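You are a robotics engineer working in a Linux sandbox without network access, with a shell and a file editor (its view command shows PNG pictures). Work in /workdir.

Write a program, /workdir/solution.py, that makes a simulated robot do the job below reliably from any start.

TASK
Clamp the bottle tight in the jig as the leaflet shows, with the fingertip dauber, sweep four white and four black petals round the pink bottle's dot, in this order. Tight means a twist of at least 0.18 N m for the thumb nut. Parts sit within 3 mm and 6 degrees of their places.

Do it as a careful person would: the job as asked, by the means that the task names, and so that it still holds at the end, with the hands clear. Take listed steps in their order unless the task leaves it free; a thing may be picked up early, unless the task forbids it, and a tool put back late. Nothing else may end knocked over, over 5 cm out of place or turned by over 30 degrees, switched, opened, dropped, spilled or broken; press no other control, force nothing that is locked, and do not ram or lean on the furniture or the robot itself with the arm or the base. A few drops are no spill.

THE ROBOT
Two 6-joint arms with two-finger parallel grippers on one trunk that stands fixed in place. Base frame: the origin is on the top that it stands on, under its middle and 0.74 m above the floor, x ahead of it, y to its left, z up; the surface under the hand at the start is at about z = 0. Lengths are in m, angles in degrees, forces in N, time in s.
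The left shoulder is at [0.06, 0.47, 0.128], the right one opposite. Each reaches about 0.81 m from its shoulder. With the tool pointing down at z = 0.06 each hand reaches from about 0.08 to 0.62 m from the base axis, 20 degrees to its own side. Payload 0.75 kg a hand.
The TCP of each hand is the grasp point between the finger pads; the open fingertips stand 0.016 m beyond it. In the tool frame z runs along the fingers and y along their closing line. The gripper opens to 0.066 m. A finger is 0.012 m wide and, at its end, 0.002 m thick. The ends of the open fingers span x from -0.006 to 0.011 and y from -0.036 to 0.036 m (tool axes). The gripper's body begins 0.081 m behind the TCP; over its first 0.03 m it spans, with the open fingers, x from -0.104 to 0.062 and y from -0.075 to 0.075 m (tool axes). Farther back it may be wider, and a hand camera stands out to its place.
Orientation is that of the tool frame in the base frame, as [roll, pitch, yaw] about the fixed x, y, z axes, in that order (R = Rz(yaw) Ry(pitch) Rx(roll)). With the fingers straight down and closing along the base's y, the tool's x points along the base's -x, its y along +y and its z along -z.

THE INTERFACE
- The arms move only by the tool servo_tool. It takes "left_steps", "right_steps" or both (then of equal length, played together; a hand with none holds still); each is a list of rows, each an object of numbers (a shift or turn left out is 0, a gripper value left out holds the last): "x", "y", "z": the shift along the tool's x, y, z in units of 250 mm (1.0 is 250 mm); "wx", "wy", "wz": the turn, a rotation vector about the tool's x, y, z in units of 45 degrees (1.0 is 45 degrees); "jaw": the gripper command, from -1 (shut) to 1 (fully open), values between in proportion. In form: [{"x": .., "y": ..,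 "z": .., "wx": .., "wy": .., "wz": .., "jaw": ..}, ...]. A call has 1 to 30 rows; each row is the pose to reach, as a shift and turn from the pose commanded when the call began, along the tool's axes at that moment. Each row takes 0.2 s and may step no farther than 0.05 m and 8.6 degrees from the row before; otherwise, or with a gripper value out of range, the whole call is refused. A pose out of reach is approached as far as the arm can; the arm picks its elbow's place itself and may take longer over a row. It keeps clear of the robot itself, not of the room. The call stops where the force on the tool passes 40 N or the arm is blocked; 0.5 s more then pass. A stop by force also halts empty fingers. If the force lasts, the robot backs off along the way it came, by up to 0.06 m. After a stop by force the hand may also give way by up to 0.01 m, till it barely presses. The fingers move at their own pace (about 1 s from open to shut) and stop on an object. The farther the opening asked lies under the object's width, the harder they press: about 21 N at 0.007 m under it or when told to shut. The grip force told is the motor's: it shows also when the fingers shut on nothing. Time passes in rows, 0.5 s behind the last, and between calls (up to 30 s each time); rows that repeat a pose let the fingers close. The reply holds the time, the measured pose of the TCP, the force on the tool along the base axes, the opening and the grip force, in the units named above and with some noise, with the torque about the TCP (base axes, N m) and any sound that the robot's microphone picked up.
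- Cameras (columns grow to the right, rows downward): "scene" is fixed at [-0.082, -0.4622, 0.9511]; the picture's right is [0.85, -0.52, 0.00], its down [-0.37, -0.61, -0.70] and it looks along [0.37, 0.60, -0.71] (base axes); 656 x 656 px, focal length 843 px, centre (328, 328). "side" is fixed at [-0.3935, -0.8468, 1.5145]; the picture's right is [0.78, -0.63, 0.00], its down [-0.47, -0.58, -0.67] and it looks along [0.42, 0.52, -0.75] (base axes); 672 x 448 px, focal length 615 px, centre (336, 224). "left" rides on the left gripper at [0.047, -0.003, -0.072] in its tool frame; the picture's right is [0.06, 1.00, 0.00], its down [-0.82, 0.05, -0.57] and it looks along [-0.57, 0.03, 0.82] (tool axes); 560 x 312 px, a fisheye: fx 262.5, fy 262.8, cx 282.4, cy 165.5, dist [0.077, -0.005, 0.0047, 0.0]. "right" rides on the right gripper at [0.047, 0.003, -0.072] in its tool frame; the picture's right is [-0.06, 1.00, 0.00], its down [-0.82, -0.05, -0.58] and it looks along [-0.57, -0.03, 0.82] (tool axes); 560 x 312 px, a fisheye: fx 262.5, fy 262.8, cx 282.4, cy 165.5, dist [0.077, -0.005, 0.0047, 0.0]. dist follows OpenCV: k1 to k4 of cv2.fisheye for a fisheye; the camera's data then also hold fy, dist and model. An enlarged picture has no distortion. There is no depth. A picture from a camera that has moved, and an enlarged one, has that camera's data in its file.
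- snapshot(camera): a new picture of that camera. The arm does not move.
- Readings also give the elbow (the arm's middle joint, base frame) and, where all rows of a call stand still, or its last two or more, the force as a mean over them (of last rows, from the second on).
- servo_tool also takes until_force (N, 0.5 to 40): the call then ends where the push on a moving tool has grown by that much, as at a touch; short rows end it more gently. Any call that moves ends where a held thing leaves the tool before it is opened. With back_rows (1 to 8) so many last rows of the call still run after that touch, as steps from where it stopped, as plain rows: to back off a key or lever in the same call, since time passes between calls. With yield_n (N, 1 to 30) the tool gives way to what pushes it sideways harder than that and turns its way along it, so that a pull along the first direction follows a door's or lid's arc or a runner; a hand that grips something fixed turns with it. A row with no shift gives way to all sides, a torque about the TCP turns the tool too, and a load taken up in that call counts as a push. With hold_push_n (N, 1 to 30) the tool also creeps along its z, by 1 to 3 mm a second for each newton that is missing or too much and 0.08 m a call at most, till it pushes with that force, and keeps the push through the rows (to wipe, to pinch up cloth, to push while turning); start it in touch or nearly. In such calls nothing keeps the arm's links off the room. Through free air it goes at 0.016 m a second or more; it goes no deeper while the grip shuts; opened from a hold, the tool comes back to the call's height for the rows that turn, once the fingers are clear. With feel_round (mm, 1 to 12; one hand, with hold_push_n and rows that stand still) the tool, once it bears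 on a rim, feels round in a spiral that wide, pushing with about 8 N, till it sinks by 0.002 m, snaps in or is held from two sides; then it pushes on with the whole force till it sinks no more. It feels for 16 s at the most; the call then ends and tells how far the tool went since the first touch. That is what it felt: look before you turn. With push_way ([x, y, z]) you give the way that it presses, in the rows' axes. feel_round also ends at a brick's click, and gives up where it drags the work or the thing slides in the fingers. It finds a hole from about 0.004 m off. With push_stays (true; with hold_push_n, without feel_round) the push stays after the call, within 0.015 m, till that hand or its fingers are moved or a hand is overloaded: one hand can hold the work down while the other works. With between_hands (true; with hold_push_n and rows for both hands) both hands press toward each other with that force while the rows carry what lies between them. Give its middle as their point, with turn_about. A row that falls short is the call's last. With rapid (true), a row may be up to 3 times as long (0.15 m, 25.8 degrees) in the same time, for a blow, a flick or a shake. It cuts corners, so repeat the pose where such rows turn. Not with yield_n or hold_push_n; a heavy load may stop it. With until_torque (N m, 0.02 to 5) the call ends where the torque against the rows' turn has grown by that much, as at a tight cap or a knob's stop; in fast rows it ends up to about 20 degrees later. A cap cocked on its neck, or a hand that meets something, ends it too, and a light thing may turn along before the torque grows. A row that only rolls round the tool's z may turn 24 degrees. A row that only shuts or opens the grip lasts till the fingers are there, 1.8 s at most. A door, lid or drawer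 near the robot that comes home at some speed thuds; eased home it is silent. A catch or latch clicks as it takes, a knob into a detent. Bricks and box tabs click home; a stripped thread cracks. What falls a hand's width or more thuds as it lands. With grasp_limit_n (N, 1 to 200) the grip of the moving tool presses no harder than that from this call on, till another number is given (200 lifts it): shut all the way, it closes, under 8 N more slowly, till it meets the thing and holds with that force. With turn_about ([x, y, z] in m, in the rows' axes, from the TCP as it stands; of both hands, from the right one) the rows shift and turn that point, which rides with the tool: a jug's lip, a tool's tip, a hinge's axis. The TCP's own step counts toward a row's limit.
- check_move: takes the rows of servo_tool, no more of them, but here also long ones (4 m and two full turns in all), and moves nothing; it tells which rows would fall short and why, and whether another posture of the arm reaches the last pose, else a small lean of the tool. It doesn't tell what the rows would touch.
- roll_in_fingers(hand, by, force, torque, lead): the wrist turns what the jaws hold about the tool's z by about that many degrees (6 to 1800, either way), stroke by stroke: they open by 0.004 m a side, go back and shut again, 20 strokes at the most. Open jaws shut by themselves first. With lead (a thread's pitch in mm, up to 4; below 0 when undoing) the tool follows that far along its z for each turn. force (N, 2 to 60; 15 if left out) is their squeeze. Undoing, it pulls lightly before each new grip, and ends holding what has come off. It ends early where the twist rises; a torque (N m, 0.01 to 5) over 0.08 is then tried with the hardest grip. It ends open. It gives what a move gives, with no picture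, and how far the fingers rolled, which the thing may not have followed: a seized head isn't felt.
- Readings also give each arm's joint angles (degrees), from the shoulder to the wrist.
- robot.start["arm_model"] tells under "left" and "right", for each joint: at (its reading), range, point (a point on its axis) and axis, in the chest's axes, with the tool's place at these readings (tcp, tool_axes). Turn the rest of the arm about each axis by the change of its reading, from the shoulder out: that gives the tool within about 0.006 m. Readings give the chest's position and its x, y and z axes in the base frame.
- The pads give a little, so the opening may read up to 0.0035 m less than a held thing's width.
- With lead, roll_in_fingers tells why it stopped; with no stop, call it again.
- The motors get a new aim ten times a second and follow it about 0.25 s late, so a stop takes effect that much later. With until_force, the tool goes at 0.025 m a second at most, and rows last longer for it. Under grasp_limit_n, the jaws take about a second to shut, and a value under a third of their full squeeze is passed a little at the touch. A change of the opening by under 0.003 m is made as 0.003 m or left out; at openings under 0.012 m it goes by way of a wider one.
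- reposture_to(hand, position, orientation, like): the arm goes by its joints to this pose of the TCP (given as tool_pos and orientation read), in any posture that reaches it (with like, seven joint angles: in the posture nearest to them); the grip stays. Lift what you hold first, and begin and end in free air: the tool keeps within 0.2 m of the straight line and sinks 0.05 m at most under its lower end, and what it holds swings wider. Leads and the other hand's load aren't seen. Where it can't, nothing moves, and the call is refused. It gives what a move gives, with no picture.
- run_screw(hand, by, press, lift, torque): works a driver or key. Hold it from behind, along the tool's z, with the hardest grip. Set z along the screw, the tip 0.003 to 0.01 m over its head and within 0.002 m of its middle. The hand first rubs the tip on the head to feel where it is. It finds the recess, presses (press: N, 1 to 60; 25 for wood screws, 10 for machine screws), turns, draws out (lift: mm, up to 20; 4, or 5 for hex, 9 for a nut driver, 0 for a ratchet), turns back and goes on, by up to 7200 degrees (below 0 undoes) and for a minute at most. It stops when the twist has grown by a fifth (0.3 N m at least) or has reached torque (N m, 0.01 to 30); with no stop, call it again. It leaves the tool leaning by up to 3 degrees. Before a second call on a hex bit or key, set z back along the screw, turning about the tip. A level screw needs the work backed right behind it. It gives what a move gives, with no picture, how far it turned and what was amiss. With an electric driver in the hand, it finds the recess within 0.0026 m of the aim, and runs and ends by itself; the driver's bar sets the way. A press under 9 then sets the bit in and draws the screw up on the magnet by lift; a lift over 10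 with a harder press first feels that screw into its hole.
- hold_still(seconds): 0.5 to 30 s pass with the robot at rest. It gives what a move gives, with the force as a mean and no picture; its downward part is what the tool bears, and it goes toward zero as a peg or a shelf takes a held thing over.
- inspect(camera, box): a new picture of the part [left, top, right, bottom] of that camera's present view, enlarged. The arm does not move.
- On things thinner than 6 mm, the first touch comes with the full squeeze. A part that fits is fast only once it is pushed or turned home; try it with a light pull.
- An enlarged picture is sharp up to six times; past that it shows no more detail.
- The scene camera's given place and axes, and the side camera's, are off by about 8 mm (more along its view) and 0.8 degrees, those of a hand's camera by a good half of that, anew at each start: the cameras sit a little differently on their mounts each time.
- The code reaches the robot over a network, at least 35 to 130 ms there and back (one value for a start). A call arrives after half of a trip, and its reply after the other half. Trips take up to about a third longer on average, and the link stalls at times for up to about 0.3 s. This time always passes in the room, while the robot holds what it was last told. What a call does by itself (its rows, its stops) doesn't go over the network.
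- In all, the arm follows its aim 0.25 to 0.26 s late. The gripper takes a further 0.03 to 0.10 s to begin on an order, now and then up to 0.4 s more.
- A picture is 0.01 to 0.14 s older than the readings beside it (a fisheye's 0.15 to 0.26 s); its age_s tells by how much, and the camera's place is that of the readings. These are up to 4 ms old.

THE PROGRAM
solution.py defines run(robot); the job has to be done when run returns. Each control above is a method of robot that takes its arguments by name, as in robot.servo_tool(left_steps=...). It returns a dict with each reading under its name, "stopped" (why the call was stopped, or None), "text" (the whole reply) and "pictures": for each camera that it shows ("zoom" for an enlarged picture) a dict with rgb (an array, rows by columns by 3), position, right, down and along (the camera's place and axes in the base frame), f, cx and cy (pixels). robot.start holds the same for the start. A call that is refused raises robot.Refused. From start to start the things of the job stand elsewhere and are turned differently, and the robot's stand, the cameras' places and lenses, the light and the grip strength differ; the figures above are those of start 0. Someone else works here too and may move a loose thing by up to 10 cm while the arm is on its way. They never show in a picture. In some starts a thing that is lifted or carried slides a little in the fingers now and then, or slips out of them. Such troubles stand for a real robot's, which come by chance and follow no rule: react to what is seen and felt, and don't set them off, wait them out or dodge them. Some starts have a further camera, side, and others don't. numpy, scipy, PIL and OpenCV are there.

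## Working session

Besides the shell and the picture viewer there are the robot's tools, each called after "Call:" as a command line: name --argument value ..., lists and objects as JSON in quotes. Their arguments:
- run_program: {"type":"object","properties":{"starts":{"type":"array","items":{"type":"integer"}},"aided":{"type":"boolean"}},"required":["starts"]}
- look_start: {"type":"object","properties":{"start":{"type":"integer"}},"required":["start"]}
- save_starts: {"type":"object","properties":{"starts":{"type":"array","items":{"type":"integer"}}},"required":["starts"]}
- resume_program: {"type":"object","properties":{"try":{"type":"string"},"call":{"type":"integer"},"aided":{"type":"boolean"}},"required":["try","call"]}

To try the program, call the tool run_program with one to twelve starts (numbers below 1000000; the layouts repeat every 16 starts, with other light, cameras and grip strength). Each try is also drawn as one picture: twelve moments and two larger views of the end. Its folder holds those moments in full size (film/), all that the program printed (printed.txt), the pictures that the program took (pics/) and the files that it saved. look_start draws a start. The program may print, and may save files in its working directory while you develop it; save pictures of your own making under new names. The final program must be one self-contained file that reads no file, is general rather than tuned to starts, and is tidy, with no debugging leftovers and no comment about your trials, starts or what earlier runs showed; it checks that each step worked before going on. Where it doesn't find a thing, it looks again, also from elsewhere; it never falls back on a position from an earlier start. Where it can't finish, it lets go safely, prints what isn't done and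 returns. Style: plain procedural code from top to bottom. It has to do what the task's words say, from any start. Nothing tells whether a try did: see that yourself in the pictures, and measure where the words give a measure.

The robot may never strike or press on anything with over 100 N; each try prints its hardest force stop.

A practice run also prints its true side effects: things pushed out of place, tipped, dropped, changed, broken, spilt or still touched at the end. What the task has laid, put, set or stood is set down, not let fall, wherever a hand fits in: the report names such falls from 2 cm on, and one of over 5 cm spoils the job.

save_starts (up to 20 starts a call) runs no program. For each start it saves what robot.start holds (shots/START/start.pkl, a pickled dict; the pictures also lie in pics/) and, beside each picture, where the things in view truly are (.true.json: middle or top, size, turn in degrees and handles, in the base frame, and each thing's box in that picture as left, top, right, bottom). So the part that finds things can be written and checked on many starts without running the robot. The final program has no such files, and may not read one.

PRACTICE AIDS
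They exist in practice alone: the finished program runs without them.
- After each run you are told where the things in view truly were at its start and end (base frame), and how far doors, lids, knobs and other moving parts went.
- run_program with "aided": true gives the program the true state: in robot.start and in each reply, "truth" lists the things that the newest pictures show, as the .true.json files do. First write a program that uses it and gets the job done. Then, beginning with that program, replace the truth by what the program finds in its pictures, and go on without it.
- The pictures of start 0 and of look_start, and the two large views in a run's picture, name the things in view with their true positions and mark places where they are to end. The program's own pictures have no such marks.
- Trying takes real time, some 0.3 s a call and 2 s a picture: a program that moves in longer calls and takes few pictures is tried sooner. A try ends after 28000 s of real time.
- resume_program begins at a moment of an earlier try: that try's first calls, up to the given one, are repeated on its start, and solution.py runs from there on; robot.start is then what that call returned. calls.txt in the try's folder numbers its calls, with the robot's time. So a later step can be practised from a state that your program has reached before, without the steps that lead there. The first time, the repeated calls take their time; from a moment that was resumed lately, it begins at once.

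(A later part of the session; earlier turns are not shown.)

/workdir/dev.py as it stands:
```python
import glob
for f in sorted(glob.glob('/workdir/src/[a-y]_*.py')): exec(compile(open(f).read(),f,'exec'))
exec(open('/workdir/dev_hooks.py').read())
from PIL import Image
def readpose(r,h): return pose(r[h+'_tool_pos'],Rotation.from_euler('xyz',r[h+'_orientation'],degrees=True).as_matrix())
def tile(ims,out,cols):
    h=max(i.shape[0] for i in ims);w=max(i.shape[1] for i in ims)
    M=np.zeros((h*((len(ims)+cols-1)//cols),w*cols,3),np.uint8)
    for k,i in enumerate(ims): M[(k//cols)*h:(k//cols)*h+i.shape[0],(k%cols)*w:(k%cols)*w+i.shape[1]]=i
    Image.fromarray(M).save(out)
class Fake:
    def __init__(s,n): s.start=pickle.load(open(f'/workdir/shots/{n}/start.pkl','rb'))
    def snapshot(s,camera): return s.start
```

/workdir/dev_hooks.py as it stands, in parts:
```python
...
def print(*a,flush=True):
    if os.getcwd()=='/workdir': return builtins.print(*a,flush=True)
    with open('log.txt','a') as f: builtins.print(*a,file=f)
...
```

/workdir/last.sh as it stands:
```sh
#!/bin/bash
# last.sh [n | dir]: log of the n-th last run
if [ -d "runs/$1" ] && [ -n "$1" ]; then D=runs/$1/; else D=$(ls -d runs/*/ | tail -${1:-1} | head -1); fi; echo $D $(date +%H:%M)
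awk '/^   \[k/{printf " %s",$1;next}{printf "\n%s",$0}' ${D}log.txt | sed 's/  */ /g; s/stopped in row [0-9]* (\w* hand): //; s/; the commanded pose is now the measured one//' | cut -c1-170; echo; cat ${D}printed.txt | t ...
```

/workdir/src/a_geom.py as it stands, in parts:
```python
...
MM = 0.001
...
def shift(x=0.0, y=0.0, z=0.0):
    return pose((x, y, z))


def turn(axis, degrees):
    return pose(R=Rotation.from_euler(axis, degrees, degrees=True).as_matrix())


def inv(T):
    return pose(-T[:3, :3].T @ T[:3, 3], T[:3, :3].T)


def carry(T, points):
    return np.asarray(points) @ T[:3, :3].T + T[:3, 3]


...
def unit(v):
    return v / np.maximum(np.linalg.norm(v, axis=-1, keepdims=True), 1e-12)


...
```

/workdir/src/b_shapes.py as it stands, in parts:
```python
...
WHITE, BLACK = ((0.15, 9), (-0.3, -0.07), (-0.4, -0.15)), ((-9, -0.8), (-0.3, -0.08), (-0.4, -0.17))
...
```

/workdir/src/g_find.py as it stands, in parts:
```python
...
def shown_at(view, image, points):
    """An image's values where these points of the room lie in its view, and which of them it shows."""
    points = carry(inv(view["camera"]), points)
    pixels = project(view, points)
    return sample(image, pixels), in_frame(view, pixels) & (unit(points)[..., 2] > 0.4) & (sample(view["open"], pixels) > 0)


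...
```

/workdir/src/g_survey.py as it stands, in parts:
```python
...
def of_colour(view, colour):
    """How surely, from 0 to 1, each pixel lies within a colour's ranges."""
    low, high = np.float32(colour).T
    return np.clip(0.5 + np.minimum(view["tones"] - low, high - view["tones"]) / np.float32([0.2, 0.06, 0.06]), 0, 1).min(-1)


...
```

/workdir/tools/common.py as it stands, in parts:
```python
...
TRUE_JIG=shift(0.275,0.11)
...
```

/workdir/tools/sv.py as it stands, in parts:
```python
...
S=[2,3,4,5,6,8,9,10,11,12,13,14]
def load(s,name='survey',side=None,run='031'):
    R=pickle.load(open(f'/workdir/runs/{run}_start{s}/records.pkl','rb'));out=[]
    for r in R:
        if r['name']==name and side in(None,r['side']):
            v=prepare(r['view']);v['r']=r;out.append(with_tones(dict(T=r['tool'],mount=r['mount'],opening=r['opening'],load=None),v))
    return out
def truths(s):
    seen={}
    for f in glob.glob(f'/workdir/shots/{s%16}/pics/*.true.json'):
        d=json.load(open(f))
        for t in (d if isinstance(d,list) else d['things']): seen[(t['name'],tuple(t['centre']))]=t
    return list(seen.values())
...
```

View /tmp/m.png

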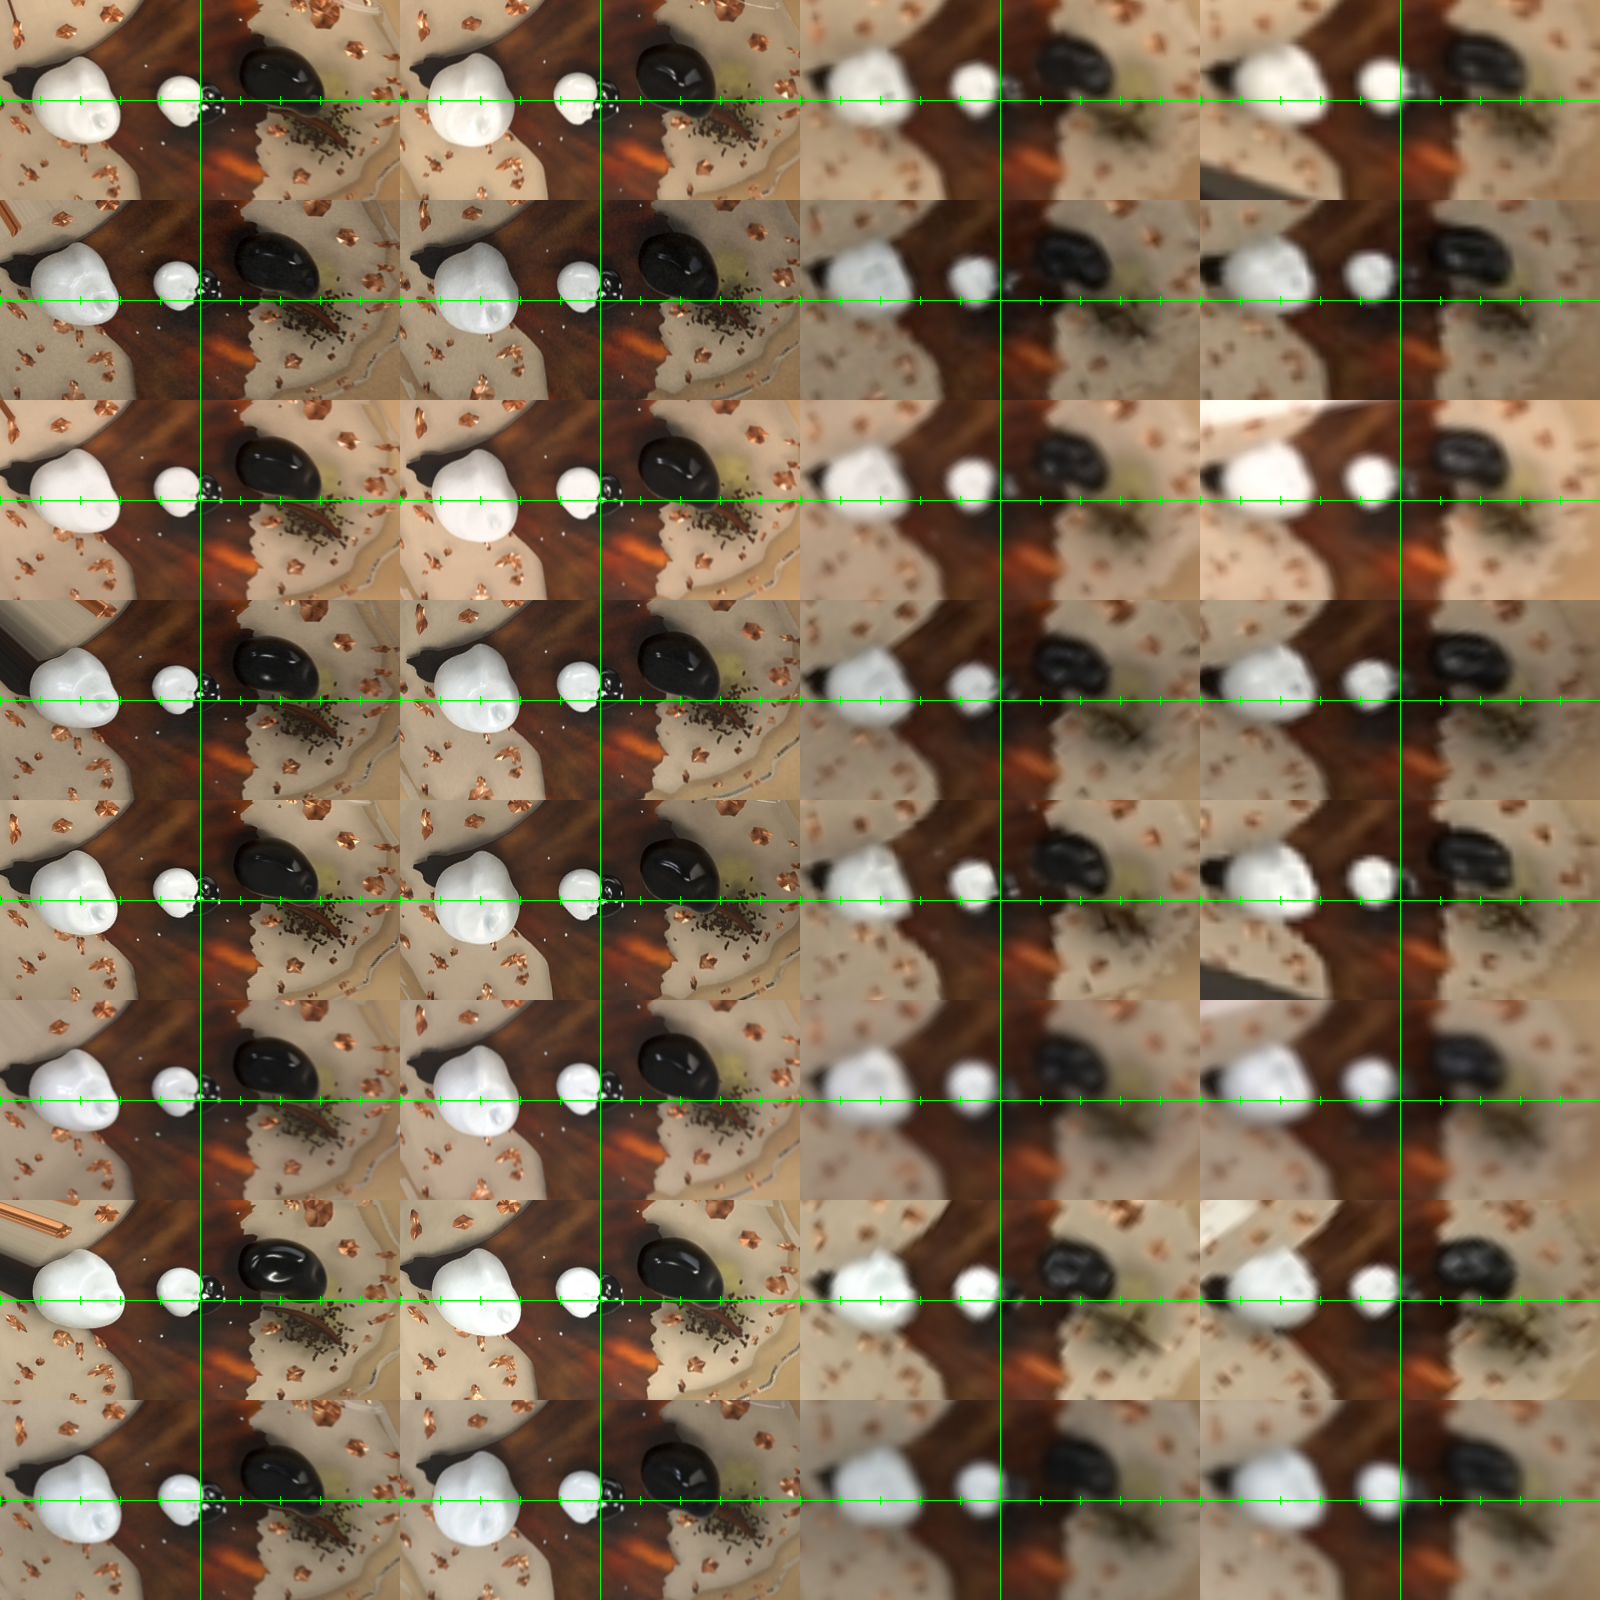

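```bash
cd /workdir; cat > /tmp/v4.py <<'E'
import sys
exec(open('/workdir/tools/sv.py').read())
ims=[];out=[]
a,b=np.meshgrid(np.arange(-50,50,.25)*MM,np.arange(-25,25,.25)*MM)
for s in S:
    t=[t for t in truths(s) if 'palette' in t['name']][0]
    V=load(s,'palette');W=load(s,'survey','right');J=V[0]['r']['jig'];T=J@inv(TRUE_JIG)@shift(*t['centre'][:2])@turn('z',t['yaw'])
    rows={k:[] for k in 'WwB'};tn=[]
    for v in V+W:
        P=carry(T,np.stack([a,-b,0*a+.012],-1));w,ok=shown_at(v,of_colour(v,WHITE),P);k,_=shown_at(v,of_colour(v,BLACK),P)
        if ok[:,40:330].mean()<.9: continue
        to,_=shown_at(v,v['tones'],P)
        if s in S[::2] and any(v is x for x in(V[0],V[1],W[0],W[1])): ims.append((np.dstack([w,w*0+.2*ok,k])*255).astype(np.uint8))
        for n,m,(x,y,r) in(('W',w,(-32,2,13)),('w',w,(-6,2,8)),('B',k,(19,7,12))):
            d=np.hypot(a/MM-x,-b/MM-y);m=(m>.5)*(d<r)
            if m.sum()>50:
                c=np.array([(a*m).sum()/m.sum(),(-b*m).sum()/m.sum(),.012]);e=carry(inv(T),v['camera'][:3,3]);rows[n].append((c,unit(e-c),np.sqrt(m.sum()/np.pi)*.25))
            if v is V[0] and n!='w': tn.append(np.percentile(to[d<6],[10,90],axis=0).T.ravel())
    res=[]
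    for n,r in rows.items():
        A=sum(np.eye(3)-np.outer(d,d) for c,d,_ in r);B=sum((np.eye(3)-np.outer(d,d))@c for c,d,_ in r);res+=list(np.linalg.solve(A,B)/MM)+[np.mean([x[2] for x in r])]
    out.append(res);print(s,np.round(res,1),*tn)
print(np.median(out,0))
tile(ims,'/tmp/m.png',4)
E
python3 /tmp/v4.py 2>&1 | tail -14 | sed 's/  */ /g'
```

```text
2 [-32.2 4.2 16.6 9.7 -6.4 4. 14.1 5.2 17.5 9. 15. 6.7] [ 0.4 0.55 -0.19 -0.17 -0.27 -0.25] [-1.29 -0.89 -0.16 -0.09 -0.28 -0.19]
3 [-32.6 5. 13.6 9.4 -6.5 4.6 10.8 4.9 17.5 9.9 11.6 6.8] [ 0.47 0.57 -0.2 -0.18 -0.27 -0.25] [-1.17 -0.71 -0.19 -0.09 -0.28 -0.16]
4 [-33.5 4.3 15.1 9.7 -7.1 4.2 11.9 5.1 17. 9.6 12.7 6.3] [ 0.45 0.48 -0.19 -0.18 -0.27 -0.26] [-1.24 -0.85 -0.16 -0.1 -0.26 -0.16]
5 [-32.5 3.4 12.2 9.3 -6.1 3.3 9.4 4.9 18.1 8.7 10.2 6.4]
6 [-32.5 3.4 13.8 9.5 -6.6 3.7 11.2 5. 16.8 9. 12.1 6.6] [ 0.5 0.58 -0.19 -0.18 -0.27 -0.26] [-1.18 -0.8 -0.17 -0.11 -0.25 -0.17]
8 [-32.9 3.4 12.9 10. -6.6 3.5 10.3 5.2 17.3 8.3 10.5 6.3] [ 0.51 0.61 -0.2 -0.19 -0.28 -0.26] [-1.19 -0.75 -0.17 -0.1 -0.26 -0.16]
9 [-32.6 2.8 12.9 9.8 -5.9 2.5 10.3 5.1 18.7 7.5 11.1 6.2] [ 0.48 0.51 -0.18 -0.16 -0.29 -0.26] [-1.25 -0.64 -0.17 -0.11 -0.27 -0.18]
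10 [-31. 3. 14.2 9.9 -5. 2.8 11.5 5.2 18.8 7.9 12.4 6.5] [ 0.41 0.56 -0.19 -0.18 -0.27 -0.26] [-1.2 -0.86 -0.16 -0.11 -0.28 -0.19]
11 [-32.2 3.8 10.3 9.5 -6. 3.9 8.8 4.7 18.4 9.4 9. 6.7]
12 [-31.8 3. 14. 9.7 -5.6 2.8 11.2 5.1 19. 7.7 12. 6.5] [ 0.45 0.55 -0.21 -0.18 -0.29 -0.26] [-1.28 -0.92 -0.17 -0.1 -0.28 -0.21]
13 [-31.8 3. 12.9 9.6 -5.6 2.8 10.3 5.1 18.4 7.9 11.6 6.7] [ 0.45 0.53 -0.19 -0.18 -0.27 -0.26] [-1.24 -0.9 -0.17 -0.12 -0.27 -0.21]
14 [-32.6 5.7 12.3 9.3 -6.5 5.2 10.2 4.4 17.9 11. 10.9 6.5] [ 0.33 0.52 -0.2 -0.13 -0.3 -0.21] [-1.19 -0.53 -0.16 -0.02 -0.26 -0.04]
[-32.48 3.39 13.28 9.65 -6.29 3.6 10.55 5.08 17.97 8.82 11.64 6.53]
```

View /tmp/m.png

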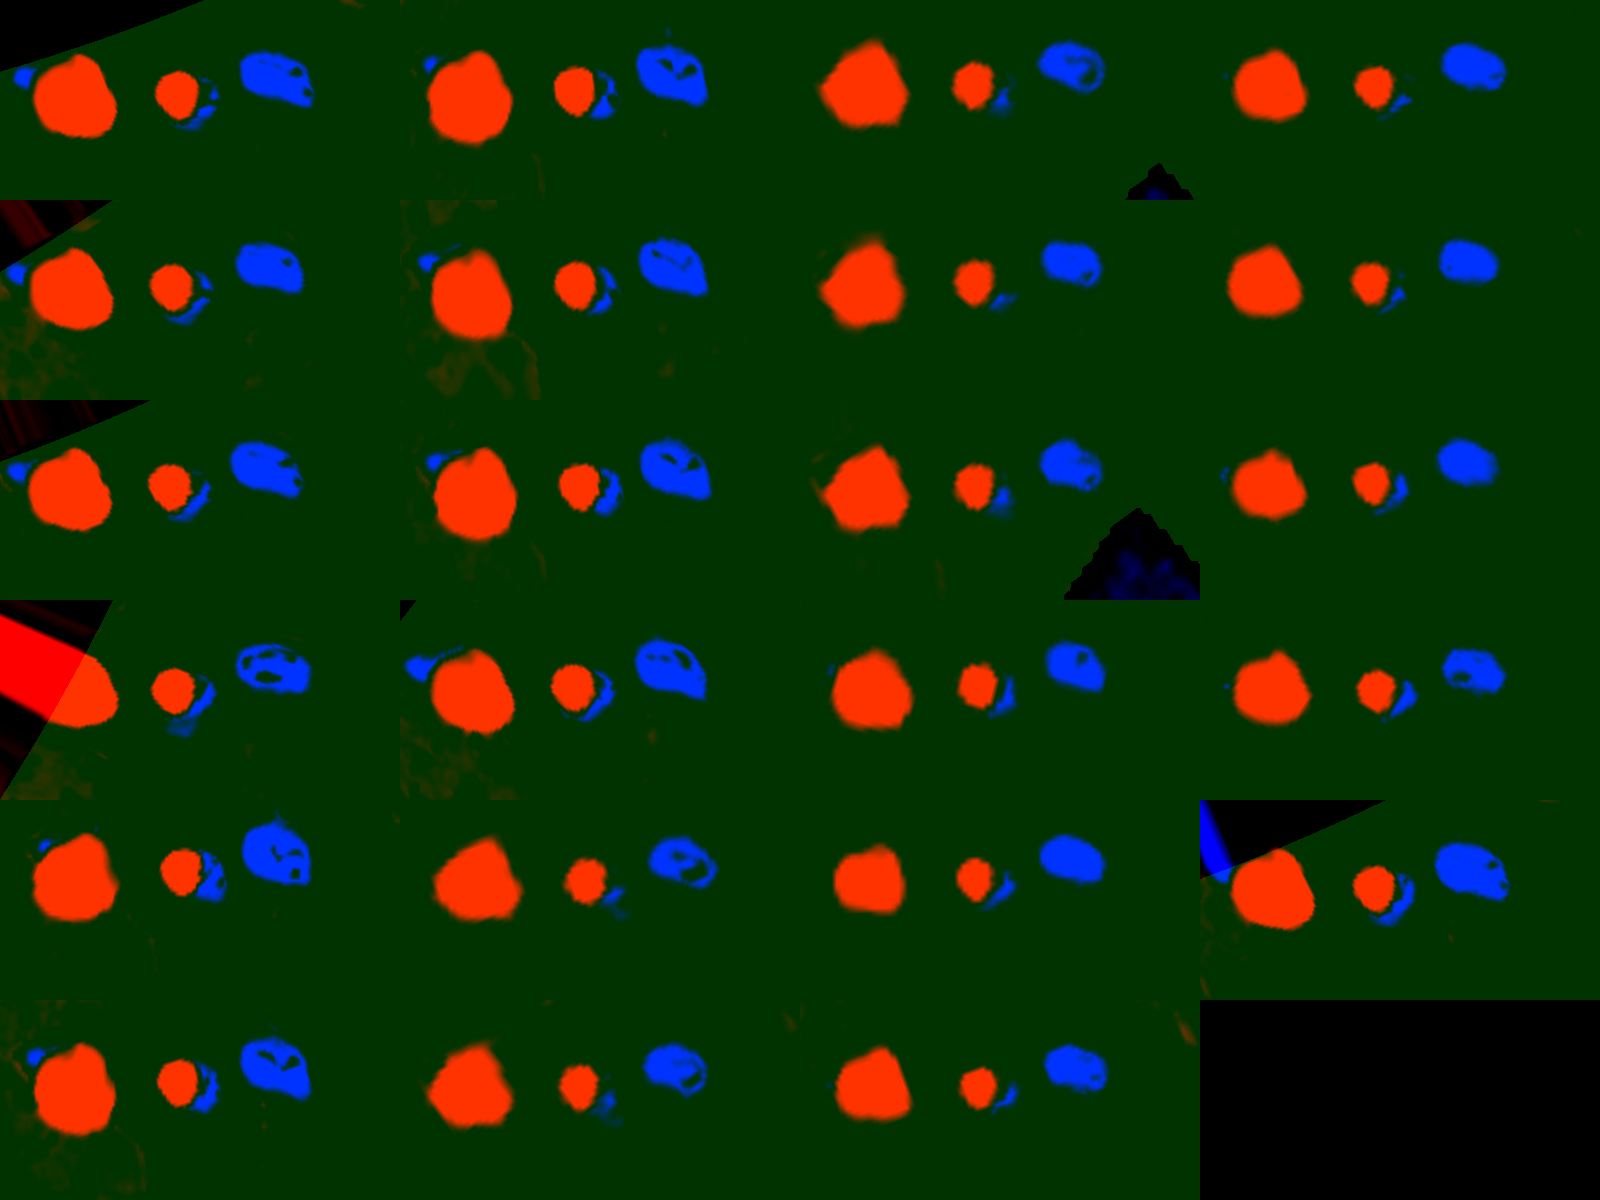

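```bash
cd /workdir; for s in 0 1; do ./last.sh 023_start$s | awk '/===== bottle/,/===== bar/' | cut -c1-150; done; ls runs/023_start0 | grep -n 'k0[3-6]' | tr '\n' ' '
```

```text
===== bottle0 434.8
STATE bottle0 after call 237
way with 1 vias; gaps [20. 20. 20.]
jig match 0.92 of 208 [-0.8 1.74 0.9 0.1 -0.46 0.28]
bottle match 1.00 of 221 [-0.6 -0.02 1.45 0. 0.22 -0.07] [k056]
jig match 0.97 of 174 [ 0.73 0.39 0.18 -0. 0.04 -0.21]
bottle match 0.99 of 155 [-0.04 0.02 -0.13 0. -0.07 0.15] [k057]
closed 50.4 [155. -9.37 41.32 0.12 0.12 -89.92]
lifted 49.3
load match 0.96 of 119 [ 0.77 0.77 3.01 0. -3.37 1.92] [k058]
held 49.3 -30.39975482867919 [ 0.77 0.77 3.01 0. -3.37 1.92]
load match 0.98 of 119 [0.22 0.12 0.07 0. 0.13 0.07] [k059]
jig match 0.95 of 78 [-0.08 -0.53 -0.24 0.03 0.04 0.07] [k060]
over [-5.53 1.21 13.21 0.44 -0.21 0.84] 49.3 -30.61328982532957
 TRUTH [([0.276, 0.112, 0.124], 0.0, 70)]
load match 0.96 of 113 [ 2.98 0.72 0.28 0. -1.29 1.21] [k061]
jig match 0.85 of 92 [-0.49 -0.43 -0.22 -0.26 -0.18 -0.09] [k062]
low [ 0.91 -1.7 -4.18 -1.26 -1.48 0.95] 47.300000000000004 -33.59398406586806
 TRUTH [([0.273, 0.108, 0.083], 1.0, 84)]
 TRUTH [([0.275, 0.108, 0.085], 0.0, 83)]
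down [-0.88 0.63 9.18 1.01 -0.55 -0.15] 47.0
 TRUTH [([0.276, 0.109, 0.078], 0.0, 87)]
 push: None 484.6 [-0.84 -0.15 2.04]
pushed [-1.32 0.68 7.44 1.01 -0.55 -0.13] 47.0
 TRUTH [([0.276, 0.11, 0.076], 0.0, 87)]
jig match 0.93 of 174 [ 0.12 0. -0.47 0.15 0.23 0.05]
bottle match 0.95 of 115 [-1.65 -0.28 2.18 0. 0.19 0.26] [k063]
 TRUTH [([0.275, 0.112, 0.073], 0.0, 89)]
===== bar90 490.4
===== bottle0 532.3
STATE bottle0 after call 297
way with 1 vias; gaps [20. 20. 20.]
jig match 0.98 of 217 [-0.5 0.95 0.87 -0.14 -0.42 0.11]
bottle match 1.00 of 221 [-0.68 0.33 1.5 0. 0.3 -0.07] [k073]
jig match 0.97 of 177 [ 0.26 0.28 0.15 0. 0.08 -0.12]
bottle match 0.99 of 162 [ 0.34 -0.23 -0.49 0. -0.17 0.04] [k074]
closed 50.7 [155.11 -9.66 41.01 0.11 0.11 -90.03]
lifted 49.599999999999994
load match 0.93 of 127 [ 0.34 0.37 1.27 0. -2.79 1.08] [k075]
held 49.599999999999994 -29.870833178742974 [ 0.34 0.37 1.27 0. -2.79 1.08]
load match 0.99 of 126 [ 0.14 0.15 0.46 0. -0.25 0.08] [k076]
jig match 0.91 of 85 [-0.6 -0.02 -0.27 -0.03 -0.08 0.09] [k077]
over [-3.52 -0.01 10.4 0.3 -0.17 0.29] 49.599999999999994 -30.016125144459654
 TRUTH [([0.275, 0.11, 0.122], 0.0, 69)]
load match 0.96 of 115 [ 3.28 -0.06 -1.11 -0. 0.17 -0.46] [k078]
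jig match 0.82 of 85 [-0.14 -0.23 -0.59 0.02 0.02 -0.13] [k079]
low [ 1.41 0.89 0.13 -1.12 -0.33 -0.46] 47.6 -33.29899746976198
 TRUTH [([0.276, 0.107, 0.087], 0.0, 82)]
 TRUTH [([0.275, 0.108, 0.084], 0.0, 83)]
down [ 3.34 0.9 13.14 1.27 -1.15 -1.09] 47.300000000000004
 TRUTH [([0.276, 0.106, 0.08], -1.0, 86)]
 push: None 588.2 [-0.46 1.07 2.43]
pushed [ 3.54 1.15 8.03 1.37 -1.25 -1.07] 47.300000000000004
 TRUTH [([0.276, 0.105, 0.076], -1.0, 88)]
jig match 0.93 of 181 [ 0.45 -0.09 -0.49 -0.05 0.05 0. ]
bottle match 0.97 of 115 [ 3.05 -0.34 1.75 -0. 0.27 -0.01] [k080]
 TRUTH [([0.275, 0.106, 0.073], 0.0, 89)]
===== bar90 593.8
33:k030_both.jpg 34:k031_load.jpg 35:k032_both.jpg 36:k033_part.jpg 37:k034_part.jpg 38:k035_part.jpg 39:k036_load.jpg 40:k037_load.jpg 41:k038_load.jpg 42:k039_both.jpg 43:k040_load.jpg 44:k041_both.jpg 45:k042_load.jpg 46:k043_both.jpg 47:k044_part.jpg 48:k045_part.jpg 49:k046_part.jpg 50:k047_load.jpg 51:k048_load.jpg 52:k049_load.jpg 53:k050_both.jpg 54:k051_load.jpg 55:k052_both.jpg 56:k053_load.jpg 57:k054_both.jpg 58:k055_part.jpg 59:k056_part.jpg 60:k057_part.jpg 61:k058_load.jpg 62:k059_load.jpg 63:k060_both.jpg 64:k061_load.jpg 65:k062_both.jpg 66:k063_part.jpg 67:k064_part.jpg 68:k065_part.jpg 69:k066_load.jpg 70:k067_load.jpg 71:k068_load.jpg 72:k069_part.jpg 
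```

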